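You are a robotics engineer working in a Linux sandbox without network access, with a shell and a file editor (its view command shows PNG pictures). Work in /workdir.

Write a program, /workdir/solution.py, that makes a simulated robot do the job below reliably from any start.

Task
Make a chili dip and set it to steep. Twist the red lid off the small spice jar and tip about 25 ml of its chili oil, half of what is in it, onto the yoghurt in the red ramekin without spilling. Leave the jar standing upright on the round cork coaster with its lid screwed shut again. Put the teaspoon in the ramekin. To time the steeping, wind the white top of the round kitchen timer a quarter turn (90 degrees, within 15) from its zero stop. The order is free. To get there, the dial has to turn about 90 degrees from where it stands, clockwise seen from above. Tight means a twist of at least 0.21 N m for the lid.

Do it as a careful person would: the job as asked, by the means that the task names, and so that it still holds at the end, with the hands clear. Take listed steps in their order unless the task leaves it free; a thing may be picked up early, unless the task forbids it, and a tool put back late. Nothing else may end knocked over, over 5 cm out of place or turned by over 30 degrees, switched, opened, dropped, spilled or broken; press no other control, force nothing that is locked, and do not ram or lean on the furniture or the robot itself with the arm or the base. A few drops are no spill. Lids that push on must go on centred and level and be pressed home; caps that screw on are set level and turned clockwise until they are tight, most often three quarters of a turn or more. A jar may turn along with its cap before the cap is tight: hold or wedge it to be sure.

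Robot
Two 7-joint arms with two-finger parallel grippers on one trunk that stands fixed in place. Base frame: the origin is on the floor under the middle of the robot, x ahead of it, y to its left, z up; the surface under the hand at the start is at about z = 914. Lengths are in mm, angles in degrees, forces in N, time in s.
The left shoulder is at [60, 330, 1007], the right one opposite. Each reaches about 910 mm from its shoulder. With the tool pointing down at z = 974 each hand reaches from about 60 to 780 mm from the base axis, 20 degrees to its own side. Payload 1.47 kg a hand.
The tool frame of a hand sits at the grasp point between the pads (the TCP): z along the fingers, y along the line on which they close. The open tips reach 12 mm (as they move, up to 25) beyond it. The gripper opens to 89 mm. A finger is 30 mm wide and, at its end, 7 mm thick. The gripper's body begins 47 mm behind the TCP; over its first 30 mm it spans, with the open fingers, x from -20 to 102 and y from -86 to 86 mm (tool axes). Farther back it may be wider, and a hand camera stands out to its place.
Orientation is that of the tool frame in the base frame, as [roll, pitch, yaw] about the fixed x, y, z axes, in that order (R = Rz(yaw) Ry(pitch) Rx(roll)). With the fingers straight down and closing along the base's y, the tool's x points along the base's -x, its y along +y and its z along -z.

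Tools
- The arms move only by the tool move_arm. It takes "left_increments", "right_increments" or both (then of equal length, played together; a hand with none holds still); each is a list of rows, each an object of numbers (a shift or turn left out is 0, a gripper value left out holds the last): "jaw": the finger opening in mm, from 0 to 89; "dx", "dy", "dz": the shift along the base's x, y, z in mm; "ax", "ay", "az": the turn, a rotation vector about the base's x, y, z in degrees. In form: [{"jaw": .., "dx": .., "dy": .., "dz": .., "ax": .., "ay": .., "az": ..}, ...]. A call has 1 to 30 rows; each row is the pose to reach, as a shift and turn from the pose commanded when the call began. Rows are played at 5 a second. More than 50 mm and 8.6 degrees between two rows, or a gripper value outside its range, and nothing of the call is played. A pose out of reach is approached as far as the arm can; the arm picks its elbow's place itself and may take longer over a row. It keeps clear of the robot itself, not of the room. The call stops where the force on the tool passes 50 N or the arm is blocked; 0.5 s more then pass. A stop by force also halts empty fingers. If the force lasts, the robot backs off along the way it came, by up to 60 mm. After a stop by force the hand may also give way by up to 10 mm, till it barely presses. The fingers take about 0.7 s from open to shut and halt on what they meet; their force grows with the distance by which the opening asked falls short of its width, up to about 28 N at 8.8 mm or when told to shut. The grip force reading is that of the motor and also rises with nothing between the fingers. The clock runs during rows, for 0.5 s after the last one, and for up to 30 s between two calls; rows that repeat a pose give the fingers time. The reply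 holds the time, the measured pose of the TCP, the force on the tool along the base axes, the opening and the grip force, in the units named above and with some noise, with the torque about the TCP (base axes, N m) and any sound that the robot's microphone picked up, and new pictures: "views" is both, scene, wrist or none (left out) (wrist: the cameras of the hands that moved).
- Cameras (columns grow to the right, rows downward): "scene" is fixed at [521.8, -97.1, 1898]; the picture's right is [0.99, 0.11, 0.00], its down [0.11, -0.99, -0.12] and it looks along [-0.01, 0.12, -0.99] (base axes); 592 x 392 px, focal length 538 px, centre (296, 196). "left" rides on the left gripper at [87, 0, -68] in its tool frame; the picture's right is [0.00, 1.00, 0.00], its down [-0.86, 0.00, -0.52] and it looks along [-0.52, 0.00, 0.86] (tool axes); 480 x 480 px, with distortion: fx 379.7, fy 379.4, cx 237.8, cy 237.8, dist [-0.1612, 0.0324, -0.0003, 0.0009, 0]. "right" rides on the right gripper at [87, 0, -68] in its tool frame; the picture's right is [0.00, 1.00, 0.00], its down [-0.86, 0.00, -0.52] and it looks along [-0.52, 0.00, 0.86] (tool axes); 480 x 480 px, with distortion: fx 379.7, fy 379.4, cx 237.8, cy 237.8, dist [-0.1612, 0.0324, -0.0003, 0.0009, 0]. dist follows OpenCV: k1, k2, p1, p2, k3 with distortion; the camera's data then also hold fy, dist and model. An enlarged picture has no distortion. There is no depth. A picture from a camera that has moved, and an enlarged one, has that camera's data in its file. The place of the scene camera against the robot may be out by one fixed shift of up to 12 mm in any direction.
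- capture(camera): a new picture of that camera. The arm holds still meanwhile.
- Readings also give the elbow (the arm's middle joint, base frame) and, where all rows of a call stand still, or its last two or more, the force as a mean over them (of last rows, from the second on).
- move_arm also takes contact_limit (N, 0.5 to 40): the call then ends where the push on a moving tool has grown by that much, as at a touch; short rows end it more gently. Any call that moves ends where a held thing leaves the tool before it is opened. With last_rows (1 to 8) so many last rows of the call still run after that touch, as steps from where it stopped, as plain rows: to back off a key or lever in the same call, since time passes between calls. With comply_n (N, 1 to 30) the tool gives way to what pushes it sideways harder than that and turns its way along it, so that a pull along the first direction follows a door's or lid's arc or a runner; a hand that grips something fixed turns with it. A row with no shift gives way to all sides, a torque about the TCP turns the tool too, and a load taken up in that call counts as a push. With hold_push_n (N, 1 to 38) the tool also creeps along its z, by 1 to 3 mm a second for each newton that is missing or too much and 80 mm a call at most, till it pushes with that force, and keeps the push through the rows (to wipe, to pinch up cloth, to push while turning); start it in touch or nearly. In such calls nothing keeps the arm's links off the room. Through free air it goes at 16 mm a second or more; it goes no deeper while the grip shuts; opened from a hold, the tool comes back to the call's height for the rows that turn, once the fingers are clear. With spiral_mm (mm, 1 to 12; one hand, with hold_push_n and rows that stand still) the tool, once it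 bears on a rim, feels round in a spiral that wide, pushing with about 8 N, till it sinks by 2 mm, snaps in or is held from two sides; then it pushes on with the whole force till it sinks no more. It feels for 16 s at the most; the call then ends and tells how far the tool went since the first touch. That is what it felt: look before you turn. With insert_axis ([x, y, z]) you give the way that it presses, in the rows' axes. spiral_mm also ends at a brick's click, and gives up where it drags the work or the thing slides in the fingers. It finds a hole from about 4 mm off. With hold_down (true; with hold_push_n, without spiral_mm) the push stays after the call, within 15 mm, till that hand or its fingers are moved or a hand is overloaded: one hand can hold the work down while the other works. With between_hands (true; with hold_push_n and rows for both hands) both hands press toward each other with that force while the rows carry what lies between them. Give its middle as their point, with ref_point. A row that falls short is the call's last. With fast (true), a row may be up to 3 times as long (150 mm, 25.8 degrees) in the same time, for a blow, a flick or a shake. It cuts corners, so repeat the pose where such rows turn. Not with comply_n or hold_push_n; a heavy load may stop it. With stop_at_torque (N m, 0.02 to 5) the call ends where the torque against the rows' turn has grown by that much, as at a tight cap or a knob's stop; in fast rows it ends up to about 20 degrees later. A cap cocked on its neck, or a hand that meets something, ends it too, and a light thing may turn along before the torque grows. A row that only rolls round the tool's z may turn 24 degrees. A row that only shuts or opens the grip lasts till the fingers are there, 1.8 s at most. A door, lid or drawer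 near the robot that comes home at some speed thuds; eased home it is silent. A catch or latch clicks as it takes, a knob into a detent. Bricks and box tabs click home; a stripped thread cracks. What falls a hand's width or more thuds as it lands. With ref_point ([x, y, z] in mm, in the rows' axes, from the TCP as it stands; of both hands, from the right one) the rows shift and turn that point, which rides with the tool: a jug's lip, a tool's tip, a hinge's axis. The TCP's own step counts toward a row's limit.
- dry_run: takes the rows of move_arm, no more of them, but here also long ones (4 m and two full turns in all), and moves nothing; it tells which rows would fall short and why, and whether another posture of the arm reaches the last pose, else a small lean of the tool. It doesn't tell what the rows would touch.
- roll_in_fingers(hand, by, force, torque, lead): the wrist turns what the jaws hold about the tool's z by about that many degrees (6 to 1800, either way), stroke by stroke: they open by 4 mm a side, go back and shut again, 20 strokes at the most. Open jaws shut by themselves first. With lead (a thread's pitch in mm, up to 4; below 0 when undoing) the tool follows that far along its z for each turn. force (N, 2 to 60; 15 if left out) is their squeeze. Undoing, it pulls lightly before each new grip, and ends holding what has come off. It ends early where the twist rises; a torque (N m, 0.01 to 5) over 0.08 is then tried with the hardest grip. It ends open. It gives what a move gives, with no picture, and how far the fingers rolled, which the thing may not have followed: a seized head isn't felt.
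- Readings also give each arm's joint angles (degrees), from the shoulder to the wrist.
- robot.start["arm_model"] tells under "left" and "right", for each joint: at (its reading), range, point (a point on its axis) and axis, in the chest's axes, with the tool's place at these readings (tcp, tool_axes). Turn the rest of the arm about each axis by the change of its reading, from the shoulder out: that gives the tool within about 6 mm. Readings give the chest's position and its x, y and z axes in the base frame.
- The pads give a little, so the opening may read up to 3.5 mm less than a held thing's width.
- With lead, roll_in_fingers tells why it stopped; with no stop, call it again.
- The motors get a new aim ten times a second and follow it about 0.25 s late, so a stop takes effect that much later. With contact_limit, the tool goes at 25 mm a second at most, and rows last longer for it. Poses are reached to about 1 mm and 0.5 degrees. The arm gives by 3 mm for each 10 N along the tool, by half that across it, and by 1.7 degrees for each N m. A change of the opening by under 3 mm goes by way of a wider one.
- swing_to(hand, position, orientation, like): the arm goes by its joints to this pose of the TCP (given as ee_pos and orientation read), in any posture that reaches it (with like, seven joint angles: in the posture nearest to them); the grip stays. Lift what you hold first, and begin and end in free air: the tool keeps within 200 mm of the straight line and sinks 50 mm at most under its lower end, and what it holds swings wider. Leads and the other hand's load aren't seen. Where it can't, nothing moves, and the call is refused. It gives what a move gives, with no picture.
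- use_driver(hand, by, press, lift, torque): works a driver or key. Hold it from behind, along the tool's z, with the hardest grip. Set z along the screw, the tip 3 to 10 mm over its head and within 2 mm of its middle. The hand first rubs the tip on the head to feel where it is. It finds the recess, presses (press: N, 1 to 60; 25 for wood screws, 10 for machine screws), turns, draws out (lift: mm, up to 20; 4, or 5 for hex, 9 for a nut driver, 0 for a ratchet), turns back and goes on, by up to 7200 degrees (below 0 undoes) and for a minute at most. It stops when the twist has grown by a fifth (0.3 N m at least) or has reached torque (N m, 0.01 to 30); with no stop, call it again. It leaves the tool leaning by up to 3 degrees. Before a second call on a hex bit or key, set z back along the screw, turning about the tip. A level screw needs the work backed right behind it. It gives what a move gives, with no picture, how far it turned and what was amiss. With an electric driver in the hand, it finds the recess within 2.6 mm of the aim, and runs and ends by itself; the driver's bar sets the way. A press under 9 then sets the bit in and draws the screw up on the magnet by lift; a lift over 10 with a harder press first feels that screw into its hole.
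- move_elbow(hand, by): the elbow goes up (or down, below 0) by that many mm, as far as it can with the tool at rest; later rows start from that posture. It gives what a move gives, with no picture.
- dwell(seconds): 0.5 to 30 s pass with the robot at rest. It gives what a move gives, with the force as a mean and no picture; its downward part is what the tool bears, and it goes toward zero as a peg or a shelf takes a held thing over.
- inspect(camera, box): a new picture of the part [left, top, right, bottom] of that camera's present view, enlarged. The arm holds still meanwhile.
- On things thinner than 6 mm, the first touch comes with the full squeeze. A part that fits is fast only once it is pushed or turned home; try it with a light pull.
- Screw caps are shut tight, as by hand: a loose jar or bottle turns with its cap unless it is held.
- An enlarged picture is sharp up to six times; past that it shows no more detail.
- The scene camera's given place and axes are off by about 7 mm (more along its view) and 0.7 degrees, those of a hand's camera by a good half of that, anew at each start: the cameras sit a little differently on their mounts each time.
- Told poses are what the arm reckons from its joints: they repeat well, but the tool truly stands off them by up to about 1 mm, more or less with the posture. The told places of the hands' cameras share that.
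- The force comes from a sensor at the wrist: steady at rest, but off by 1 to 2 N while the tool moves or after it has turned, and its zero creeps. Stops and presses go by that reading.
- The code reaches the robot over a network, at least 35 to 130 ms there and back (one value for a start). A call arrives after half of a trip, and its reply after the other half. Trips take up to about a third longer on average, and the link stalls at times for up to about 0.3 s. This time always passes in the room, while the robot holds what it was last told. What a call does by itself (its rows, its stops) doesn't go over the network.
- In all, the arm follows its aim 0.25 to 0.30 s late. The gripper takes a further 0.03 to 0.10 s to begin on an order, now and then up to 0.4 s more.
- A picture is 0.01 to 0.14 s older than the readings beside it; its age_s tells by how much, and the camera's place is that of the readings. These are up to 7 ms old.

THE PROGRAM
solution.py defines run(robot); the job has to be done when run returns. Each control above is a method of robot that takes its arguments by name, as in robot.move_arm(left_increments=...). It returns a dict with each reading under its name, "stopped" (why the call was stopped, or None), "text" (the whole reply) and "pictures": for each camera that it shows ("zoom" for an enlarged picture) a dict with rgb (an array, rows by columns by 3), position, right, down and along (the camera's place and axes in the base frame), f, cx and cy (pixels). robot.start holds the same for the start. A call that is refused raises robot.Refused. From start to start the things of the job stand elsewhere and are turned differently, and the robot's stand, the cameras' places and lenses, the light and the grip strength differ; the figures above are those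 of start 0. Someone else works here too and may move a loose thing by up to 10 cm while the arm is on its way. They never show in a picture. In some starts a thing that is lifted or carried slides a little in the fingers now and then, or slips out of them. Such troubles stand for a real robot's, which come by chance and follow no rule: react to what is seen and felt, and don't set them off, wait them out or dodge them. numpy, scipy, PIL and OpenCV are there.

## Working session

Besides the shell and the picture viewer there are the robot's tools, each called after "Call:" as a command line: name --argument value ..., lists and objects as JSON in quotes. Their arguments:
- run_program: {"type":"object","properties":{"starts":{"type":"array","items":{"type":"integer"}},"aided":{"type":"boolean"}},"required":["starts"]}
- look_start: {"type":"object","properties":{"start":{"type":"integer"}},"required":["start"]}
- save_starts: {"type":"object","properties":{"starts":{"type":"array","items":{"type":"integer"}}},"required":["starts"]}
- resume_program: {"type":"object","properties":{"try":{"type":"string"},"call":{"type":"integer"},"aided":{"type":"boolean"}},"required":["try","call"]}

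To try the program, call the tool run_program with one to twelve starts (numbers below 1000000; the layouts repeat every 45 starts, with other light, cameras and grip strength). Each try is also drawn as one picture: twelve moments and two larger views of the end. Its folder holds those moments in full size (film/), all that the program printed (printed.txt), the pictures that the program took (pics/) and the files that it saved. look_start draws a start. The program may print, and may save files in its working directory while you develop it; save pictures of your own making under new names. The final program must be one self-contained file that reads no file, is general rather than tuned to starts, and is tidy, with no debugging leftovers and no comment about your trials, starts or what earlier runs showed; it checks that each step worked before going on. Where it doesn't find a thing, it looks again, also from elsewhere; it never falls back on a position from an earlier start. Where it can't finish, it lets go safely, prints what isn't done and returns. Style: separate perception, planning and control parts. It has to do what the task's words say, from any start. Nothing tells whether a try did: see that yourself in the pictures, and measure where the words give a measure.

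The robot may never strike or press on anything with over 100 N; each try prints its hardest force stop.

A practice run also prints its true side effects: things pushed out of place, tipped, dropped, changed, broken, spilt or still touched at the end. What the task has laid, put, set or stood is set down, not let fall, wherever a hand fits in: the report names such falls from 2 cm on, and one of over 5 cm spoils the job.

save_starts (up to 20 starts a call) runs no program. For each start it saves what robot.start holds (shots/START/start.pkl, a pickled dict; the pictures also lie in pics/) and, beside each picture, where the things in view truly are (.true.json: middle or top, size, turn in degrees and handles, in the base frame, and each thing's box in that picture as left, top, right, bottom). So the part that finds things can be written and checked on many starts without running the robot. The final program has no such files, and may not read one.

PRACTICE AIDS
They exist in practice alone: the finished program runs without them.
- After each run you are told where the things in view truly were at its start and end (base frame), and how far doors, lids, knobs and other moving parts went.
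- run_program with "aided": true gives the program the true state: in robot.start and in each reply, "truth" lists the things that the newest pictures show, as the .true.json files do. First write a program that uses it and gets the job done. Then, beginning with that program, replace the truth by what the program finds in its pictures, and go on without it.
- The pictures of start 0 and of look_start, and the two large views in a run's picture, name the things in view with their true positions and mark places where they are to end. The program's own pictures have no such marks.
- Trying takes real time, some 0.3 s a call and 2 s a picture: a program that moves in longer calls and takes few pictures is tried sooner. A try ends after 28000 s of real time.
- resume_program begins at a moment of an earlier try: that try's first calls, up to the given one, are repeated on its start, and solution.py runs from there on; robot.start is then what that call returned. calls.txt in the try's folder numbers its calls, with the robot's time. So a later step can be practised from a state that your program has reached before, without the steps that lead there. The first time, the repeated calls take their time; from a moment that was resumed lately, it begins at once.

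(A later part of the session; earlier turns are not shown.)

```bash
cd /workdir; wc -l src/*.py dev/log.py; cat src/p0_geometry.py src/p1_camera.py
```

```text
  127 src/p0_geometry.py
  182 src/p1_camera.py
  236 src/p2_things.py
   77 src/p3_measure.py
  246 src/p4_plan.py
  172 src/p5_control.py
  429 src/p6_task.py
   75 dev/log.py
 1544 total
"""Make a chili dip and set it to steep.

The left hand lifts the jar by its lid and the right hand takes it round the body. The
left hand unscrews the lid, the right hand pours, the left hand screws the lid on again
and stands the jar on the coaster. The spoon follows, and the timer comes last because
it runs down. Lengths are in mm, angles in degrees, forces in N.
"""
import functools
import itertools
import math
from dataclasses import dataclass, field

import cv2
import numpy as np
from scipy import ndimage
from scipy.optimize import least_squares
from scipy.spatial.transform import Rotation

# ======================================================================================
# Geometry
# ======================================================================================

UP = np.array([0.0, 0.0, 1.0])
FINGERS_DOWN = np.diag([-1.0, 1.0, -1.0])
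SIDES = {"left": 1, "right": -1}


def turn(vector):
    """The rotation matrix of a rotation vector in degrees."""
    return cv2.Rodrigues(np.radians(np.asarray(vector, float)))[0]


def turn_of(matrix):
    """The rotation vector, in degrees, of a rotation matrix."""
    return Rotation.from_matrix(matrix).as_rotvec(degrees=True)


def unit(vector):
    return np.asarray(vector, float) / np.linalg.norm(vector)


def heading(yaw):
    return np.array([math.cos(math.radians(yaw)), math.sin(math.radians(yaw)), 0.0])


def yaw_of(vector):
    return math.degrees(math.atan2(vector[1], vector[0]))


def wrap(angle):
    return (angle + 180.0) % 360.0 - 180.0


def angle_between(a, b):
    return math.degrees(math.acos(np.clip(unit(a) @ unit(b), -1.0, 1.0)))


def turn_between(a, b):
    """The shortest rotation vector that takes direction a to direction b."""
    axis = np.cross(a, b)
    return axis / max(np.linalg.norm(axis), 1e-12) * angle_between(a, b)


def level_distance(a, b):
    return math.hypot(a[0] - b[0], a[1] - b[1])


def at_height(point, z):
    return np.array([point[0], point[1], z], float)


def tool_axes(yaw, lean=0.0):
    """Fingers down with the camera facing yaw; lean swings the fingers toward yaw."""
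    return turn([0, 0, yaw]) @ turn([0, -lean, 0]) @ FINGERS_DOWN


@dataclass
class Pose:
    p: np.ndarray
    R: np.ndarray

    def to_base(self, local):
        return np.asarray(local) @ self.R.T + self.p

    def to_local(self, point):
        return (np.asarray(point) - self.p) @ self.R

    def shifted(self, shift):
        return Pose(self.p + shift, self.R)

    def advanced(self, distance):
        return self.shifted(self.R[:, 2] * distance)

    def rolled(self, angle):
        return Pose(self.p, self.R @ turn([0, 0, angle]))

    def swung(self, rotation):
        return Pose(self.p, turn(rotation) @ self.R)

    def carrying(self, inner):
        """The pose of something that has the inner pose in this frame."""
        return Pose(self.to_base(inner.p), self.R @ inner.R)

    def seeing(self, outer):
        """The pose, in this frame, of something that has the outer pose."""
        return Pose(self.to_local(outer.p), self.R.T @ outer.R)

    def yaw_and_swing(self):
        """The axes as a swing of the fingers from straight down, followed by a yaw."""
        swing = turn_between(-UP, self.R[:, 2])
        yaw = yaw_of(-(turn(-swing) @ self.R)[:, 0])
        return yaw, turn([0, 0, -yaw]) @ swing

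    @staticmethod
    def placing(local, point, axes):
        """The pose with these axes that brings a point of the tool to a place."""
        return Pose(np.asarray(point, float) - axes @ local, axes)


def blend(a, b, step, angle_step):
    """Evenly spaced poses after a, up to and with b."""
    rotation = turn_of(b.R @ a.R.T)
    count = max(1, math.ceil(max(np.linalg.norm(b.p - a.p) / step,
                                 np.linalg.norm(rotation) / angle_step)))
    return [Pose(a.p + (b.p - a.p) * k / count, turn(rotation * k / count) @ a.R)
            for k in range(1, count + 1)]


# ======================================================================================
# Perception: cameras
# ======================================================================================

COUNTER_Z = 914.0
WORK_AREA = ((180.0, 940.0), (-560.0, 560.0))
THING_AREA = ((230.0, 880.0), (-500.0, 530.0))


def ramp(values, low, high):
    return np.clip((values - low) / (high - low), 0.0, 1.0)


class View:
    """A picture from a hand's camera. The mount is the camera's measured error: a shift and
    a rotation vector along its own axes. The tint is the counter's colour in that camera.
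    Each blocker holds the corners of something in the way: a finger or what it holds."""

    def __init__(self, picture, camera, mount=None, tint=None, blockers=()):
        self.picture, self.camera, self.rgb = picture, camera, picture["rgb"]
        self.tint, self.blockers = tint, blockers
        told = np.column_stack([picture["right"], picture["down"], picture["along"]])
        mount = np.zeros(6) if mount is None else mount
        self.position = np.asarray(picture["position"], float) + told @ mount[:3]
        self.axes = told @ turn(mount[3:])
        self.focal = np.array([picture["f"], picture.get("fy", picture["f"])], float)
        self.centre = np.array([picture["cx"], picture["cy"]], float)
        self.lens = np.asarray(picture.get("dist", np.zeros(5)), float)
        self.size = np.array(self.rgb.shape[1::-1])

    def calibrated(self, mount, tint=None):
        return View(self.picture, self.camera, mount, tint, self.blockers)

    def blocked(self):
        mask = np.zeros(self.rgb.shape[:2], np.uint8)
        for corners in self.blockers:
            cv2.fillConvexPoly(mask, cv2.convexHull(self.project(corners).astype(np.int32)), 255)
        return cv2.dilate(mask, np.ones((21, 21), np.uint8))

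    def colours(self):
        """How much each pixel looks like each material, from 0 to 1."""
        def shades(blur):
            smooth = cv2.GaussianBlur(self.rgb.astype(np.float32), (0, 0), blur)
            red, green, blue = np.moveaxis(np.log((smooth + 8) / (self.tint + 8)), -1, 0)
            return green, red - green, blue - green

        light, warm, cool = shades(0.6)
        maps = {"red": ramp(warm, 0.25, 0.6),
                "white": ramp(light, 0.4, 0.8) * ramp(warm, 0.3, 0.0) * ramp(cool, -0.1, 0.05),
                "steel": np.maximum(ramp(light, 0.25, 0.7), ramp(cool - warm, 0.15, 0.35))}
        maps["jar"] = np.maximum(maps["red"], maps["white"])
        light, warm, cool = shades(1.5)
        maps["cork"] = (ramp(light, 0.25, 0.6) * ramp(cool, 0.08, 0.0)
                        * ramp(warm, 0.35, 0.2) * ramp(warm, -0.15, -0.07))
        maps["counter"] = (ramp(np.abs(light), 0.6, 0.35) * ramp(np.abs(warm), 0.25, 0.12)
                           * ramp(np.abs(cool), 0.3, 0.18))
        return {name: image.astype(np.float32) for name, image in maps.items()}

    def project(self, points):
        """Pixels of points; those behind or far beside the camera land outside."""
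        local = (np.asarray(points, float) - self.position) @ self.axes
        depth = np.maximum(local[..., 2], 1.0)
        x = np.clip(local[..., 0] / depth, -1.3, 1.3)
        y = np.clip(local[..., 1] / depth, -1.3, 1.3)
        k1, k2, p1, p2, k3 = self.lens
        r2 = x * x + y * y
        radial = 1 + r2 * (k1 + r2 * (k2 + r2 * k3))
        pixels = np.stack([x * radial + 2 * p1 * x * y + p2 * (r2 + 2 * x * x),
                           y * radial + 2 * p2 * x * y + p1 * (r2 + 2 * y * y)], -1)
        return np.where(local[..., 2:] > 1.0, pixels * self.focal + self.centre, -1e3)

    def local_rays(self, pixels):
        pixels = np.asarray(pixels, float)
        flat = ((pixels - self.centre) / self.focal).reshape(-1, 1, 2)
        ideal = cv2.undistortPoints(flat, np.eye(3), self.lens).reshape(pixels.shape)
        return np.concatenate([ideal, np.ones(pixels.shape[:-1] + (1,))], -1)

    def on_level(self, pixels, z):
        """Where the rays through these pixels meet the level plane at height z."""
        rays = self.local_rays(pixels) @ self.axes.T
        return self.position + rays * (z - self.position[2]) / np.minimum(rays[..., 2:], -1e-3)

    def mm_per_pixel(self, point):
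        return np.linalg.norm(np.asarray(point) - self.position) / self.focal[0]

    def inside(self, pixels, margin=1.0):
        return np.all((pixels >= margin) & (pixels <= self.size - 1 - margin), axis=-1)

    def clear(self, pixels):
        """Whether pixels are in the picture with nothing of the hand's in the way."""
        return self.inside(pixels) & (sample(self.blocked, pixels) == 0)

    def read(self, colour, points):
        """A colour map's values at these points, and which of the points are in view."""
        pixels = self.project(points)
        return sample(self.colours[colour], pixels), self.clear(pixels)


def sample(image, pixels):
    grid = np.asarray(pixels, np.float32).reshape(-1, pixels.shape[-2], 2)
    values = cv2.remap(image, grid, None, cv2.INTER_LINEAR, borderMode=cv2.BORDER_REPLICATE)
    return values.reshape(pixels.shape[:-1] + image.shape[2:])


def level_grid(area, z, cell):
    """Points of a level plane; the first index runs along x and the second along y."""
    x, y = np.meshgrid(np.arange(*area[0], cell), np.arange(*area[1], cell), indexing="ij")
    return np.stack([x, y, np.full_like(x, z)], -1)


def counter_tint(views):
    """The usual colour of the counter in these views of one camera."""
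    grid = level_grid(THING_AREA, COUNTER_Z, 8.0)
    projected = [(view, view.project(grid)) for view in views]
    return np.median(np.concatenate([sample(view.rgb, pixels)[view.clear(pixels)]
                                     for view, pixels in projected]), 0).astype(np.float32)


def counter_texture(view, grid):
    """The fine pattern of the picture laid onto the counter's plane, and where it is sharp."""
    pixels = view.project(grid)
    grey = np.log(view.rgb.astype(np.float32).mean(2) + 20)
    flat = sample(grey, pixels)
    pattern = cv2.GaussianBlur(flat, (0, 0), 0.8) - cv2.GaussianBlur(flat, (0, 0), 3.0)
    sight = view.position - grid
    steep = sight[..., 2] > 0.5 * np.linalg.norm(sight, axis=-1)
    return pattern, view.clear(pixels) & steep


def parabola_peak(before, at, after):
    return 0.5 * (before - after) / np.minimum(before - 2 * at + after, -1e-9)


def match_counter(views, cell=1.25, half=14, reach=13, spacing=30):
    """Spots of the counter seen in two views: (view, view, pixels, pixels) for each pair."""
    grid = level_grid(WORK_AREA, COUNTER_Z, cell)
    textures = [counter_texture(view, grid) for view in views]
    wide = half + reach
    kernel = np.ones((2 * wide + 1,) * 2, np.uint8)
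    usable = [cv2.erode(seen.astype(np.uint8), kernel, borderValue=0) for _, seen in textures]
    pairs = []
    for a, b in itertools.combinations(range(len(views)), 2):
        first, second = [], []
        for i, j in np.argwhere((usable[a] & usable[b])[::spacing, ::spacing]) * spacing:
            score = cv2.matchTemplate(
                textures[b][0][i - wide:i + wide + 1, j - wide:j + wide + 1],
                textures[a][0][i - half:i + half + 1, j - half:j + half + 1],
                cv2.TM_CCOEFF_NORMED)
            u, v = np.unravel_index(score.argmax(), score.shape)
            if score[u, v] > 0.5 and 0 < u < 2 * reach and 0 < v < 2 * reach:
                shift = np.array([u - reach + parabola_peak(*score[u - 1:u + 2, v]),
                                  v - reach + parabola_peak(*score[u, v - 1:v + 2]), 0.0])
                first.append(grid[i, j])
                second.append(grid[i, j] + shift * cell)
        if len(first) >= 5:
            pairs.append((a, b, views[a].project(first), views[b].project(second)))
    return pairs


def calibrate_mounts(views):
    """The mount errors of both hand cameras that make their views of the counter agree."""
    pairs = match_counter(views)
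    prior = np.tile([4.0, 4.0, 4.0, 0.5, 0.5, 0.5], 2)

    def mounts_of(values):
        return {"left": values[:6], "right": values[6:]}

    def disagreement(values):
        mounts = mounts_of(values)
        placed = [view.calibrated(mounts[view.camera]) for view in views]
        gaps = [(placed[a].on_level(first, COUNTER_Z) - placed[b].on_level(second, COUNTER_Z))
                [:, :2].ravel() for a, b, first, second in pairs]
        return np.concatenate(gaps + [values / prior])

    values = np.zeros(12)
    for scale in (4.0, 0.7):
        values = least_squares(disagreement, values, loss="cauchy", f_scale=scale).x
    return mounts_of(values)
```

```bash
cd /workdir; cat src/p2_things.py src/p3_measure.py
```

```text
# ======================================================================================
# Perception: the things of the job
# ======================================================================================

JAR_RADIUS, JAR_LIP, JAR_TOP = 21.5, 100.0, 103.0
LID_RADIUS, LID_FOOT, LID_MIDDLE, NECK_RADIUS = 19.5, 85.0, 94.0, 16.5
RAMEKIN_RADIUS, RAMEKIN_INSIDE, RAMEKIN_TOP = 45.0, 37.5, 46.0
TIMER_RADIUS, DIAL_FOOT, TIMER_TOP = 31.0, 34.0, 62.0
COASTER_RADIUS, COASTER_TOP = 50.0, 6.0
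JAR_RINGS = ((3, JAR_RADIUS), (72, JAR_RADIUS), (JAR_TOP - 0.5, LID_RADIUS))
# Along the spoon from its middle toward the bowl: place, half width, height.
SPOON_PROFILE = np.array([(-70, 2, 2), (-66, 5.2, 2), (-45, 5, 3.5), (-20, 3.8, 7.5),
                          (0, 2.7, 11), (18, 2.5, 13), (25, 5, 12), (34, 12, 11),
                          (46, 14.5, 11), (58, 12.5, 11), (66, 8, 11), (70, 2, 11)], float)
NEAR_SIDE, FAR_SIDE = (-45, -15, 15, 45), (100, 140, 180, 220, 260)
FLANKS, ALL_ROUND = (90, 270), (0, 60, 120, 180, 240, 300)


@dataclass(frozen=True, eq=False)
class Patch:
    """Spots on or beside a thing that show a colour, or that do not."""
    colour: str
    shown: bool
    spots: np.ndarray


@dataclass(frozen=True, eq=False)
class Thing:
    """A thing's looks. Its frame lies on what it rests on; the x of a round thing faces the
    camera. outline(view, pose) gives the line, in that frame, where its colour ends."""
    name: str
    is_round: bool
    patches: tuple
    colour: str
    outline: object
    reaches: tuple = (7.0, 4.0, 2.0)


def around(radii, heights, bearings):
    return np.array([radius * heading(bearing) + height * UP
                     for radius in radii for height in heights for bearing in bearings])


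def lattice(*axes):
    return np.array(list(itertools.product(*axes)), float)


def along_spoon(places, widths, beyond=0.0):
    """Spots at these places along the spoon, at shares of its half width and a bit beyond."""
    half, height = (np.interp(places, SPOON_PROFILE[:, 0], SPOON_PROFILE[:, k]) for k in (1, 2))
    return np.concatenate([np.column_stack([places, share * (half + beyond), height])
                           for share in widths])


def resampled(corners, spacing=2.5):
    corners = np.vstack([corners, corners[:1]])
    travelled = np.r_[0, np.cumsum(np.linalg.norm(np.diff(corners, axis=0), axis=1))]
    stops = np.arange(0, travelled[-1] - spacing / 2, spacing)
    return np.stack([np.interp(stops, travelled, values) for values in corners.T], -1)


def ring_outline(rings, frame=Pose(np.zeros(3), np.eye(3))):
    """The outline of rings (height, radius) round the z of a frame within the thing."""
    points = frame.to_base(np.concatenate(
        [around([radius], [height], range(0, 360, 6)) for height, radius in rings]))

    def outline(view, pose):
        local = (pose.to_base(points) - view.position) @ view.axes
        flat = (1000 * local[:, :2] / np.maximum(local[:, 2:], 1.0)).astype(np.float32)
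        return resampled(points[cv2.convexHull(flat, returnPoints=False).ravel()])
    return outline


def spoon_outline(view, pose):
    return resampled(np.vstack([SPOON_PROFILE, SPOON_PROFILE[::-1] * [1, -1, 1]]))


JAR = Thing("jar", True, (
    Patch("red", True, around((5, 14), [JAR_TOP], ALL_ROUND)),
    Patch("red", False, around([26], [JAR_TOP], FAR_SIDE)),
    Patch("jar", True, around([19], (15, 35, 55), (-30, 0, 30))),
    Patch("red", False, around([29], (20, 45, 70, 95), FLANKS))),
    "jar", ring_outline(JAR_RINGS))
LYING_JAR = Thing("jar", False, (
    Patch("red", True, lattice((89, 94, 99), (-12, 0, 12), [JAR_RADIUS + 8])),
    Patch("jar", True, lattice((8, 18, 24, 30, 45, 62), (-15, 0, 15), [JAR_RADIUS + 5])),
    Patch("red", False, lattice((10, 40, 65, 78, 95), (-31, 31), [JAR_RADIUS])),
    Patch("red", False, lattice((-20, 123), (-10, 10), [JAR_RADIUS])),
    Patch("jar", False, lattice((77, 80), (-19, 0, 19), [JAR_RADIUS + 5]))),
    "jar", ring_outline(JAR_RINGS, Pose(JAR_RADIUS * UP, turn([0, 90, 0]))))
RAMEKIN = Thing("ramekin", True, (
    Patch("white", True, around((36, 39), [RAMEKIN_TOP], FAR_SIDE)),
    Patch("red", False, around((12, 36), [RAMEKIN_TOP], ALL_ROUND)),
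    Patch("red", True, around([44], (15, 24, 33), NEAR_SIDE)),
    Patch("white", False, around([50], [RAMEKIN_TOP], ALL_ROUND))),
    "white", ring_outline([(RAMEKIN_TOP, 43.5)]))
TIMER = Thing("timer", True, (
    Patch("white", True, around((8, 22), [TIMER_TOP - 2], ALL_ROUND)),
    Patch("white", False, around([37], [TIMER_TOP - 6], FAR_SIDE)),
    Patch("jar", False, around([37], [DIAL_FOOT - 6], NEAR_SIDE + FLANKS)),
    Patch("white", True, around([27], [TIMER_TOP - 12], NEAR_SIDE + FLANKS))),
    "white", ring_outline([(DIAL_FOOT, TIMER_RADIUS), (53, TIMER_RADIUS), (TIMER_TOP, 24)]))
COASTER = Thing("coaster", True, (
    Patch("cork", True, around((15, 30), [COASTER_TOP], ALL_ROUND)),
    Patch("cork", True, around([43], [COASTER_TOP], NEAR_SIDE + FAR_SIDE)),
    Patch("cork", False, around([58], [COASTER_TOP], NEAR_SIDE + FAR_SIDE))),
    "cork", ring_outline([(COASTER_TOP - 1, COASTER_RADIUS)]))
SPOON = Thing("teaspoon", False, (
    Patch("steel", True, along_spoon((36, 46, 58), (-0.6, 0, 0.6))),
    Patch("steel", True, along_spoon(np.arange(-62, 20, 9), [0])),
    Patch("steel", False, along_spoon(np.arange(-62, 12, 12), [1], 7)),
    Patch("steel", False, along_spoon(np.arange(-62, 12, 12), [-1], 7)),
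    Patch("steel", False, np.vstack([along_spoon((30, 46, 62), (-1, 1), 10),
                                     along_spoon((-78, 79), [0])]))),
    "steel", spoon_outline, (3.5, 2.5, 2.0))


def likeness(thing, view, feet, ahead=None):
    """How well the view shows the thing at each foot, and how much of it is in view."""
    if thing.is_round:
        ahead = (view.position - feet) * [1, 1, 0]
        ahead /= np.maximum(np.linalg.norm(ahead, axis=1, keepdims=True), 1e-6)
    frames = np.stack([ahead, np.cross(UP, ahead), np.broadcast_to(UP, ahead.shape)], 1)
    fit, share = np.ones(len(feet)), np.ones(len(feet))
    for patch in thing.patches:
        values, seen = view.read(patch.colour, feet[:, None] + patch.spots @ frames)
        agree = values if patch.shown else 1 - values
        fit *= ((agree * seen).sum(1) + 0.1) / (seen.sum(1) + 0.2)
        share = np.minimum(share, seen.mean(1))
    return fit, share


def joint_likeness(thing, views, feet, ahead):
    """The likeness over all views, of which those that show more of the thing count more."""
    total, weights = np.zeros(len(feet)), np.full(len(feet), 0.25)
    for view in views:
        near = view.inside(view.project(feet + thing.patches[0].spots[0, 2] * UP), -60)
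        if near.any():
            fit, share = likeness(thing, view, feet[near], ahead[near])
            weight = share ** 2 * (0.3 + fit)
            total[near] += fit * weight
            weights[near] += weight
    return total / weights


def find_edges(view, colour, points, reach):
    """Where a colour ends near each point of an outline: the pixel, the outward direction,
    whether the colour does end there, and whether that can be seen."""
    pixels = view.project(points)
    tangents = np.roll(pixels, -1, 0) - np.roll(pixels, 1, 0)
    normals = tangents[:, ::-1] * [1, -1] / (np.linalg.norm(tangents, axis=1)[:, None] + 1e-9)
    normals *= np.sign(((pixels - pixels.mean(0)) * normals).sum())
    span = max(2.5, reach / view.mm_per_pixel(points.mean(0)))
    lines = pixels[:, None] + normals[:, None] * np.linspace(-span, span, 16)[:, None]
    values = sample(view.colours[colour], lines)
    inner, outer = values[:, :3].mean(1), values[:, -3:].mean(1)
    seen = view.clear(lines).all(1)
    filled = np.clip((values - outer[:, None]) / np.maximum(inner - outer, 0.1)[:, None], 0, 1)
    edges = pixels + normals * span * (2 * filled.mean(1) - 1)[:, None]
    return edges, normals, seen & (inner - outer > 0.45), seen


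def fit_outline(thing, views, placed, slack):
    """Adjust the values that place a thing until its outline lies on its colour's edges.
    placed(values) gives its pose, and slack tells how far from zero each value may be.
    Returns the pose and the share of the outline in view that agrees with it."""
    values, agreed = np.zeros(len(slack)), 0.0
    for reach in thing.reaches:
        pose, sightings, in_view = placed(values), [], 0
        for view in views:
            points = thing.outline(view, pose)
            edges, normals, found, seen = find_edges(view, thing.colour, pose.to_base(points), reach)
            in_view += seen.sum()
            if found.sum() >= 5:
                scale = view.mm_per_pixel(pose.to_base(points.mean(0)))
                sightings.append((view, points[found], edges[found], normals[found] * scale))
        if not sightings:
            return pose, 0.0

        def gaps(trial):
            moved = placed(trial)
            return np.concatenate([((view.project(moved.to_base(points)) - edges) * normals).sum(1)
                                   for view, points, edges, normals in sightings] + [trial / slack])

        result = least_squares(gaps, values, loss="cauchy", f_scale=reach / 3, x_scale=slack,
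                               max_nfev=12)
        values = result.x
        agreed = (np.abs(result.fun[:-len(slack)]) < 1.5).sum() / max(in_view, 30)
    return placed(values), agreed


def guesses_for(thing, views, area, floor):
    """Feet and headings at which the thing's first patch would fall on its colour."""
    first, cell = thing.patches[0], 4.0
    middle = first.spots.mean(0) * ([0, 0, 1] if thing.is_round else 1)
    size = 2 * round(np.linalg.norm(first.spots - middle, axis=1).max() / cell) + 1
    grid = level_grid(area, floor, cell)
    filled, counted = np.zeros(grid.shape[:2]), np.full(grid.shape[:2], 0.2)
    for view in views:
        values, seen = view.read(first.colour, grid + middle[2] * UP)
        filled += cv2.blur((values * seen).astype(np.float32), (size, size))
        counted += seen
    filled /= counted
    if thing.is_round:
        feet = grid[filled > 0.15][:30000]
        return feet, np.tile(heading(0), (len(feet), 1))
    apart = filled - cv2.blur(filled, (3 * size,) * 2)
    peaks = (apart >= ndimage.maximum_filter(apart, 5) - 0.06) & (apart > 0.12)
    places = grid[peaks][np.argsort(-apart[peaks])[:400]]
    ahead = np.tile([heading(yaw) for yaw in range(0, 360, 5)], (len(places), 1))
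    return np.repeat(places, 72, 0) - middle[0] * ahead, ahead


def find(thing, views, area=THING_AREA, floor=COUNTER_Z):
    """The pose of the thing where the views show it, or None."""
    feet, ahead = guesses_for(thing, views, area, floor)
    scores = joint_likeness(thing, views, feet, ahead)
    best, best_score = None, 0.13
    for _ in range(3):
        if len(scores) == 0 or scores.max() < 0.15:
            break
        foot, yaw = feet[scores.argmax()], yaw_of(ahead[scores.argmax()])
        scores[np.linalg.norm(feet - foot, axis=1) < 25] = 0

        def placed(values):
            return Pose(foot + at_height(values, 0), turn([0, 0, yaw + values[2:].sum()]))

        useful = [view for view in views
                  if np.prod(likeness(thing, view, foot[None], heading(yaw)[None])) > 0.1]
        pose, agreed = fit_outline(thing, useful, placed, np.full(2 if thing.is_round else 3, 5.0))
        score = agreed * joint_likeness(thing, views, pose.p[None], pose.R.T[:1])[0]
        if score > best_score:
            best, best_score = pose, score
    return best


# ======================================================================================
# Perception: clutter, oil level and timer scale
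# ======================================================================================

CLUTTER_AREA = ((330.0, 940.0), (-560.0, 560.0))
OIL_PER_MM = math.pi * RAMEKIN_INSIDE ** 2 / 1000


def clutter_columns(views, cell=10.0):
    """What stands on the counter, as columns (x, y, radius, top): all that is left when the
    space through which the views see the bare counter is carved away."""
    grid = level_grid(CLUTTER_AREA, COUNTER_Z, cell)
    tops, filled = np.zeros(grid.shape[:2]), np.zeros(grid.shape[:2])
    for count, height in enumerate(np.arange(12.0, 170.0, 12.0), 1):
        readings = [view.read("counter", grid + height * UP) for view in views]
        bare = sum((values > 0.9) & seen for values, seen in readings)
        witnesses = sum(seen for _, seen in readings)
        solid = (bare <= 0.2 * witnesses) & (witnesses >= 2)
        filled += solid
        tops[solid & (filled >= 0.6 * count)] = height + 6
    tops = ndimage.grey_opening(tops, 2)
    solid = tops > 20
    return np.column_stack([grid[solid][:, :2], np.full(solid.sum(), 1.2 * cell),
                            COUNTER_Z + tops[solid]])


def wall_strip(view, foot, radius, bearings, heights):
    """The picture unrolled from an upright cylinder: one row a height, one column a bearing."""
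    rim = radius * np.array([heading(bearing) for bearing in bearings])
    pixels = view.project(foot + rim + np.asarray(heights)[:, None, None] * UP)
    return sample(view.rgb.astype(np.float32), pixels)


def fill_height(view, ramekin):
    """How high the contents stand on the ramekin's far wall: below that they are paler and
    more yellow than the shaded wall."""
    heights = np.arange(33.0, 11.0, -0.1)
    bearings = yaw_of(ramekin.p - view.position) + np.arange(-50, 50, 0.5)
    strip = wall_strip(view, ramekin.p, RAMEKIN_INSIDE, bearings, heights)
    paleness = np.log(np.maximum(strip @ np.float32([1, 1, -1]), 0) + 10)
    steps = ndimage.gaussian_filter(paleness, (3, 2), order=(1, 0))
    first = np.argmax(steps > 0.7 * steps.max(0), axis=0)
    return float(np.median(heights[first]))


def handle_over_rim(view, ramekin):
    """Whether the spoon's handle stands out over the ramekin's rim."""
    radii = np.arange(56.0, 84.0, 3.0)
    lines = np.array([[[radius, aside, RAMEKIN_TOP + 0.5 * (radius - 40)] for radius in radii]
                      for aside in (0.0, -11.0, 11.0)])
    spots = np.array([lines @ turn([0, 0, bearing]).T for bearing in range(0, 360, 2)])
    values, seen = view.read("steel", ramekin.p + spots)
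    middle, left, right = values.mean(2).T
    return bool(((middle - np.maximum(left, right)) * seen.all((1, 2))).max() > 0.35)


def index_mark(view, timer):
    """The bearing of the red mark on the timer's base, or None if this view doesn't show it."""
    bearings = yaw_of(view.position - timer.p) + np.arange(-55, 55, 0.5)
    strip = wall_strip(view, timer.p, TIMER_RADIUS, bearings, np.arange(24.0, 32.0, 0.5))
    tones = np.log((strip.mean(0) + 8) / (view.tint + 8))
    redness = ndimage.gaussian_filter1d(tones[:, 0] - tones[:, 1], 1.5)
    redness -= ndimage.median_filter(redness, 41, mode="nearest")
    return float(bearings[redness.argmax()]) if redness.max() > 0.3 else None


def dial_reading(view, timer, mark, expected):
    """How far the dial stands from its zero. Its numerals lie every 60 degrees, so this is
    the reading nearest to the expected one."""
    bearings = yaw_of(view.position - timer.p) + np.arange(-50, 50, 0.5)
    strip = wall_strip(view, timer.p, TIMER_RADIUS, bearings, np.arange(41.5, 52.0, 0.25))
    light = np.log(strip.mean(2) + 8)
    ink = np.maximum(ndimage.grey_closing(light, (1, 21)) - light - 0.1, 0).mean(0)
    phase = np.angle(ink @ np.exp(6j * np.radians(bearings - mark)), deg=True) / 6
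    return expected + (-phase - expected + 30) % 60 - 30
```

```bash
cd /workdir; cat src/p4_plan.py src/p5_control.py
```

```text
# ======================================================================================
# Planning: reach, clearance and routes
# ======================================================================================

SHOULDERS = {name: np.array([60.0, 330.0 * side, 1007.0]) for name, side in SIDES.items()}
CAMERA_ON_TOOL = np.array([87.0, 0.0, -68.0])
CAMERA_PITCH = 31.0
SAFE_LEVEL = COUNTER_Z + 130.0
WINDINGS = range(35, 330, 15)


def fingertip(opening):
    """How far the fingertips reach beyond the TCP."""
    return math.sqrt(55.0 ** 2 - (opening / 2 - 9.0) ** 2) - 30.0


def finger_points(opening, side):
    """The corners of one finger, in the tool frame."""
    corners = np.vstack([lattice((-15, 15), (0, 8), [fingertip(opening)]),
                         lattice((-15, 15), (0, 28), [fingertip(opening) - 40]),
                         lattice((-15, 15), (0, 42), [-47])])
    return (corners + [0, opening / 2, 0]) * [1, side, 1]


def hand_points(opening):
    """Points on the outside of the hand and its camera, in the tool frame."""
    return np.vstack([finger_points(opening, -1), finger_points(opening, 1),
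                      lattice((60, 102), (-40, 0, 40), [-47]),
                      lattice([120], (-40, 0, 40), (-57, -99)),
                      lattice((-60, 40), (-45, 45), [-110])])


def reach_margin(hand, pose):
    """By how much the arm could stretch farther toward this pose."""
    wrist = pose.to_base([0, 0, -247.0]) - SHOULDERS[hand]
    along = wrist @ pose.R[:, 2]
    return 637.0 - math.hypot(along, np.linalg.norm(wrist - along * pose.R[:, 2]) - 76.0)


def outward_yaw(hand, point):
    return yaw_of(point - SHOULDERS[hand])


def within_reach(hand, pose, margin=8.0):
    """The pose with the fingers swung away from the shoulder as far as the reach needs."""
    axis = np.cross(-UP, heading(outward_yaw(hand, pose.p)))
    for angle in np.arange(0.0, 50.0, 0.5):
        if reach_margin(hand, pose.swung(axis * angle)) >= margin:
            return pose.swung(axis * angle)
    return pose


def winding_of(hand, pose):
    """How far the wrist is wound for this pose; it cannot pass through 0 or 360."""
    return SIDES[hand] * (pose.yaw_and_swing()[0] - outward_yaw(hand, pose.p)) % 360.0


def yaw_for(hand, point, winding):
    return outward_yaw(hand, point) + SIDES[hand] * winding


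def clearance(points, columns):
    """The least distance from the points to the columns; below zero inside them."""
    if len(columns) == 0:
        return math.inf
    beside = np.linalg.norm(points[:, None, :2] - columns[:, :2], axis=-1) - columns[:, 2]
    above = points[:, 2:] - columns[:, 3]
    outside = np.hypot(np.maximum(beside, 0), np.maximum(above, 0))
    return float(np.where(outside > 0, outside, np.maximum(beside, above)).min())


def pose_cost(hand, pose, opening, columns):
    """How awkward a pose is: short of reach, near the wrist's stop or close to other things."""
    winding = winding_of(hand, pose)
    room = clearance(pose.to_base(hand_points(opening)), columns)
    return (10.0 * max(0.0, 5.0 - reach_margin(hand, pose))
            + 5.0 * max(0.0, 28.0 - min(winding, 360.0 - winding))
            + 0.3 * max(0.0, 45.0 - room) + 3.0 * max(0.0, 12.0 - room))


def eased(count):
    """Shares of a way, for a move that starts and ends slowly."""
    steps = np.minimum(np.arange(1, count + 1), np.arange(count, 0, -1)).clip(max=3)
    return np.cumsum(steps) / steps.sum()


def sweep(hand, start, goal, start_winding, step):
    """Poses from start to goal that turn the wrist the way that avoids its stop."""
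    (yaw, swing), (_, last_swing) = start.yaw_and_swing(), goal.yaw_and_swing()
    yaw_change = (SIDES[hand] * (winding_of(hand, goal) - start_winding)
                  + wrap(outward_yaw(hand, goal.p) - outward_yaw(hand, start.p)))
    length = max(np.linalg.norm(goal.p - start.p) / step,
                 (np.linalg.norm(last_swing - swing) + abs(yaw_change)) / min(7.0, step / 4))
    return [Pose(start.p + (goal.p - start.p) * share,
                 turn([0, 0, yaw + yaw_change * share])
                 @ turn(swing + (last_swing - swing) * share) @ FINGERS_DOWN)
            for share in eased(math.ceil(length) + min(2, math.ceil(length)))]


def route(hand, start, goal, start_winding, points, step):
    """Up, across and down, so that these points of the tool pass over everything."""
    level = SAFE_LEVEL - min((points @ pose.R[2]).min() for pose in (start, goal))
    top = Pose(at_height(start.p, max(start.p[2], level)), start.R)
    over = Pose(at_height(goal.p, max(goal.p[2], level)), goal.R)
    corners = (blend(start, top, step / 2, 6.0) + sweep(hand, top, over, start_winding, step)
               + blend(over, goal, step / 2, 6.0))
    poses = [start]
    for corner in corners:
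        poses += blend(poses[-1], within_reach(hand, corner), 48.0, 8.0)
    return poses[1:]


def looking_at(target, distance, axes, above_axis):
    """The pose from which the camera sees the target that many degrees above its axis."""
    angle = math.radians(CAMERA_PITCH - above_axis)
    sight = distance * np.array([-math.sin(angle), 0.0, math.cos(angle)])
    return Pose.placing(CAMERA_ON_TOOL + sight, target, axes)


def above(*heights):
    """Looks at a thing from these heights over the pose that the hand is to take at it."""
    return [lambda place, pose, height=height: pose.shifted(height * UP) for height in heights]


def overlooking(place, pose, aside=65.0):
    """A look down on a thing with the wrist wound as in the pose, past what the hand holds."""
    axes = tool_axes(pose.yaw_and_swing()[0], -10.0)
    return looking_at(place.p + 40 * UP + aside * axes[:, 1], 270.0, axes, 8.0)


# ======================================================================================
# Planning: grips and poses of the job
# ======================================================================================

LID_HAND, JAR_HAND = "left", "right"
LID_IN_FINGERS = np.array([0.0, 0.0, 15.0])
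JAR_IN_FINGERS = Pose(np.array([45.0, 0.0, 3.0]), turn([0, -90, 0]))
STATION = Pose(np.array([500.0, 40.0, 1105.0]), tool_axes(-8.0, 90.0))
HANDOVER_YAW = 82.0
LOOKING_TILT = 55.0
SPOON_GRIP, SPOON_TIP, SPOON_SLOPE = -36.0, np.array([69.0, 0.0, 10.0]), 35.0
DIAL_GRIP_HEIGHT = 61.0


@dataclass
class Option:
    """One way to do something: its cost, the hand, its pose, and the opening on the way in."""
    cost: float
    hand: str
    pose: Pose
    opening: float = 89.0


def lid_grip(foot, yaw, lean=0.0):
    return Pose.placing(LID_IN_FINGERS, foot + LID_MIDDLE * UP, tool_axes(yaw, lean))


def lid_options(foot, columns, leans=(0, -8, -16, -24, -32, -40)):
    """Ways to hold a standing jar by its lid; leaning between the pads adds reach."""
    options = []
    for winding, lean in itertools.product(WINDINGS, leans):
        pose = lid_grip(foot, yaw_for(LID_HAND, foot, winding), lean)
        lifted = reach_margin(LID_HAND, pose.shifted(25 * UP))
        cost = (pose_cost(LID_HAND, pose, 75.0, columns) + 0.5 * abs(lean)
                + 0.02 * abs(winding - 100) + 5.0 * max(0.0, 10.0 - lifted))
        options.append(Option(cost, LID_HAND, pose, 75.0))
    return options


def lying_jar_options(jar, columns):
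    """The grip round a lying jar's body that serves for opening and pouring too."""
    point = jar.to_base([JAR_IN_FINGERS.p[0] + 3, 0.0, fingertip(2 * JAR_RADIUS) + 3])
    pose = Pose(point, tool_axes(yaw_of(jar.R[:, 0])))
    return [Option(pose_cost(JAR_HAND, pose, 70.0, columns), JAR_HAND, pose, 70.0)]


def pour_axes(yaw, tilt, jar):
    """The tool's axes that tip the jar toward yaw; jar is its pose in the fingers."""
    return tool_axes(yaw, 90.0 - tilt + math.degrees(math.asin(jar.R[2, 2])))


def pour_pose(ramekin, yaw, tilt, jar):
    """The jar's lip just over the ramekin's middle, and its body clear of the rim."""
    lip = jar.to_base([NECK_RADIUS, 0.0, JAR_LIP])
    height = RAMEKIN_TOP + 15.0 + 35.0 / math.tan(math.radians(tilt))
    return Pose.placing(lip, ramekin.p + height * UP - 7.0 * heading(yaw), pour_axes(yaw, tilt, jar))


def level_watch_pose(ramekin, yaw):
    """From here the jar hand's camera sees past the jar onto the ramekin's far wall."""
    return looking_at(ramekin.p + 30 * UP, 170.0, tool_axes(yaw, 90.0 - LOOKING_TILT), 22.0)


def pour_options(ramekin, jar, columns):
    options = []
    for winding in range(30, 200, 10):
        yaw = yaw_for(JAR_HAND, ramekin.p, winding)
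        poses = [level_watch_pose(ramekin, yaw)]
        poses += [pour_pose(ramekin, yaw, tilt, jar) for tilt in (68.0, 86.0)]
        cost = max(pose_cost(JAR_HAND, pose, 2 * JAR_RADIUS, columns) for pose in poses)
        options.append(Option(cost + 0.1 * abs(winding - 45), JAR_HAND, poses[0]))
    return options


def spoon_options(spoon, columns):
    """Grips across the handle, by either hand, with the camera toward either end."""
    options = []
    for hand, flip, shift in itertools.product(SIDES, (0.0, 180.0), (0.0, 8.0)):
        tips = spoon.to_base([SPOON_GRIP + shift, 0.0, 0.0])
        upright = Pose(tips + fingertip(30.0) * UP, tool_axes(yaw_of(spoon.R[:, 0]) + flip))
        axes = within_reach(hand, upright.shifted(10 * UP)).R
        pose = Pose.placing([0.0, 0.0, fingertip(30.0)], tips, axes)
        cost = (pose_cost(hand, pose, 30.0, columns) + 4.0 * angle_between(axes[:, 2], -UP)
                + 0.05 * flip + shift)
        options.append(Option(cost, hand, pose, 30.0))
    return options


def spoon_rest_options(hand, ramekin, spoon, columns):
    """Poses that slope the held spoon into the ramekin, its tip near the far wall."""
    options = []
    for yaw in range(0, 360, 15):
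        axes = turn([0, 0, yaw]) @ turn([0, SPOON_SLOPE, 0]) @ spoon.R.T
        tip = ramekin.p + (RAMEKIN_INSIDE - 10.0) * heading(yaw) + 7.0 * UP
        pose = Pose.placing(spoon.to_base(SPOON_TIP), tip, axes)
        lifted = reach_margin(hand, pose.shifted(70 * UP))
        cost = (pose_cost(hand, pose, 30.0, columns) + 5.0 * max(0.0, 10.0 - lifted)
                + 0.03 * abs(winding_of(hand, pose) - 180) + 0.05 * max(0.0, 120.0 - lifted))
        options.append(Option(cost, hand, pose))
    return options


def dial_options(timer, columns, angle):
    """Grips on the dial from which the wrist can turn it clockwise by that angle."""
    options = []
    for hand, winding in itertools.product(SIDES, WINDINGS):
        if not 25 <= winding - SIDES[hand] * angle <= 335:
            continue
        pose = Pose(timer.p + DIAL_GRIP_HEIGHT * UP, tool_axes(yaw_for(hand, timer.p, winding)))
        cost = max(pose_cost(hand, pose.rolled(angle * share), 89.0, columns)
                   for share in (0.0, 0.25, 0.5, 0.75, 1.0))
        cost += 0.02 * abs(winding - SIDES[hand] * angle / 2 - 80)
        options.append(Option(cost + 0.02 * level_distance(timer.p, SHOULDERS[hand]), hand, pose))
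    return options


# ======================================================================================
# Control
# ======================================================================================

class Trouble(Exception):
    """A step did not go as planned."""


class Slipped(Trouble):
    """What a hand held is no longer in it."""


@dataclass
class Load:
    """Something in a hand, and its pose in the tool frame."""
    name: str
    pose: Pose

    @property
    def least_opening(self):
        return 1.2 if self.name == "teaspoon" else 30.0

    @property
    def points(self):
        if self.name == "teaspoon":
            return self.pose.to_base(along_spoon(SPOON_PROFILE[:, 0], (-1, 1)))
        radius, foot = (LID_RADIUS, LID_FOOT) if self.name == "lid" else (JAR_RADIUS, 0.0)
        return self.pose.to_base(around([radius], (foot, JAR_TOP), range(0, 360, 20)))

    @property
    def step(self):
        """The way it is carried in one row."""
        return 18.0 if self.name == "open jar" else 30.0


class Arm:
    """One arm with its hand and camera. The aim is the pose last commanded."""

    def __init__(self, rig, name):
        self.rig, self.robot, self.name = rig, rig.robot, name
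        self.aim = self.pose
        self.mount, self.tint = None, None
        self.load = None

    def reading(self, name):
        return self.rig.reply[f"{self.name}_{name}"]

    @property
    def pose(self):
        axes = Rotation.from_euler("xyz", self.reading("orientation"), degrees=True).as_matrix()
        return Pose(np.array(self.reading("ee_pos"), float), axes)

    @property
    def opening(self):
        return self.reading("gripper_width")

    @property
    def winding(self):
        """The wrist's winding, counted on past 0 or 360 where the last joint says so."""
        winding = winding_of(self.name, self.aim)
        return winding + 360.0 * round((self.reading("joint angles")[6] + 180.0 - winding) / 360.0)

    def rows(self, poses, opening=None):
        """The poses as rows for the robot; their turns count on past half a circle."""
        rows, last = [], np.zeros(3)
        for pose in poses:
            rotation = turn_of(pose.R @ self.aim.R.T)
            if rotation @ last < -90.0 ** 2:
                rotation = rotation - 360.0 * unit(rotation)
            step, last = np.r_[pose.p - self.aim.p, rotation], rotation
            rows.append(dict(zip(("dx", "dy", "dz", "ax", "ay", "az"), map(float, step))))
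            if opening is not None:
                rows[-1]["jaw"] = float(opening)
        return {f"{self.name}_increments": rows}

    def play(self, poses, opening=None, **options):
        """Go through the poses; returns whether the robot stopped at something on the way."""
        for first in range(0, len(poses), 30):
            part = poses[first:first + 30]
            reply = self.rig.reply = self.robot.move_arm(**self.rows(part, opening), **options)
            short = "out of reach" in reply["text"]
            exact = not (reply["stopped"] or short or "hold_push_n" in options)
            self.aim = part[-1] if exact else self.pose
            if self.load and opening is None and self.opening < self.load.least_opening:
                lost, self.load = self.load, None
                raise Slipped(f"the {lost.name} slipped out of the {self.name} hand")
            if reply["stopped"]:
                return True
            if short:
                raise Trouble(f"the {self.name} hand could not reach its pose")
        return False

    def follow(self, poses, opening=None, **options):
        if self.play(poses, opening, **options):
            raise Trouble(f"the {self.name} hand was stopped: {self.rig.reply['stopped']}")

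    def move(self, goal, step=15.0, opening=None):
        self.follow(blend(self.aim, goal, step, min(6.0, step / 2)), opening)

    def feel(self, goal, limit, step=5.0):
        """Move slowly toward the goal; returns whether the hand touched something first."""
        return self.play(blend(self.aim, goal, step, 3.0), contact_limit=limit)

    def route_to(self, goal):
        points, step = hand_points(self.opening), 45.0
        if self.load:
            points, step = np.vstack([points, self.load.points]), self.load.step
        return route(self.name, self.aim, goal, self.winding, points, step)

    def travel(self, goal, opening=None):
        self.follow(self.route_to(goal), opening)

    def can_follow(self, poses):
        picked = poses[::-math.ceil(len(poses) / 30)][::-1]
        return "fall short" not in self.robot.dry_run(**self.rows(picked))["text"]

    def settle(self):
        """Come to rest in free air, and take up any gap between the aim and the true pose."""
        goal = self.aim
        self.rig.wait(0.5)
        if (np.linalg.norm(self.pose.p - goal.p) > 1.5
                or np.linalg.norm(turn_of(self.pose.R @ goal.R.T)) > 1.0):
            self.aim = self.pose
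            self.move(goal)
            self.rig.wait(0.5)

    def close(self):
        """Shut the fingers with all their force; returns the opening that is left."""
        self.follow([self.aim] * 3, 0.0)
        return self.opening

    def open(self, opening):
        self.load = None
        self.follow([self.aim] * 2, opening)

    def hold(self, name, pose):
        """Take note that the fingers hold that thing, which has this pose in the tool frame."""
        self.load = Load(name, pose)

    def steady_force(self):
        self.rig.wait(0.7)
        return np.array(self.reading("ft_force"), float)

    def view_of(self, picture):
        parts = [finger_points(self.opening, side) for side in (-1, 1)]
        parts += [self.load.points] if self.load else []
        return View(picture, self.name, self.mount, self.tint,
                    [self.pose.to_base(points) for points in parts])

    def look(self):
        self.settle()
        return self.view_of(self.robot.capture(camera=self.name)["pictures"][self.name])

    def zoom(self, view, point, radius):
        """An enlarged picture of what the view shows within that radius of a point."""
        half = radius / view.mm_per_pixel(point)
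        middle = np.clip(view.project(point), half, view.size - half)
        box = [int(value) for value in np.r_[middle - half, middle + half].clip(0, view.size[0])]
        return self.view_of(self.robot.inspect(camera=self.name, box=box)["pictures"]["zoom"])


class Rig:
    """The robot, its newest readings and its two arms."""

    def __init__(self, robot):
        self.robot, self.reply = robot, robot.start
        self.arms = {name: Arm(self, name) for name in SIDES}

    def wait(self, seconds):
        self.reply = self.robot.dwell(seconds=seconds)
```

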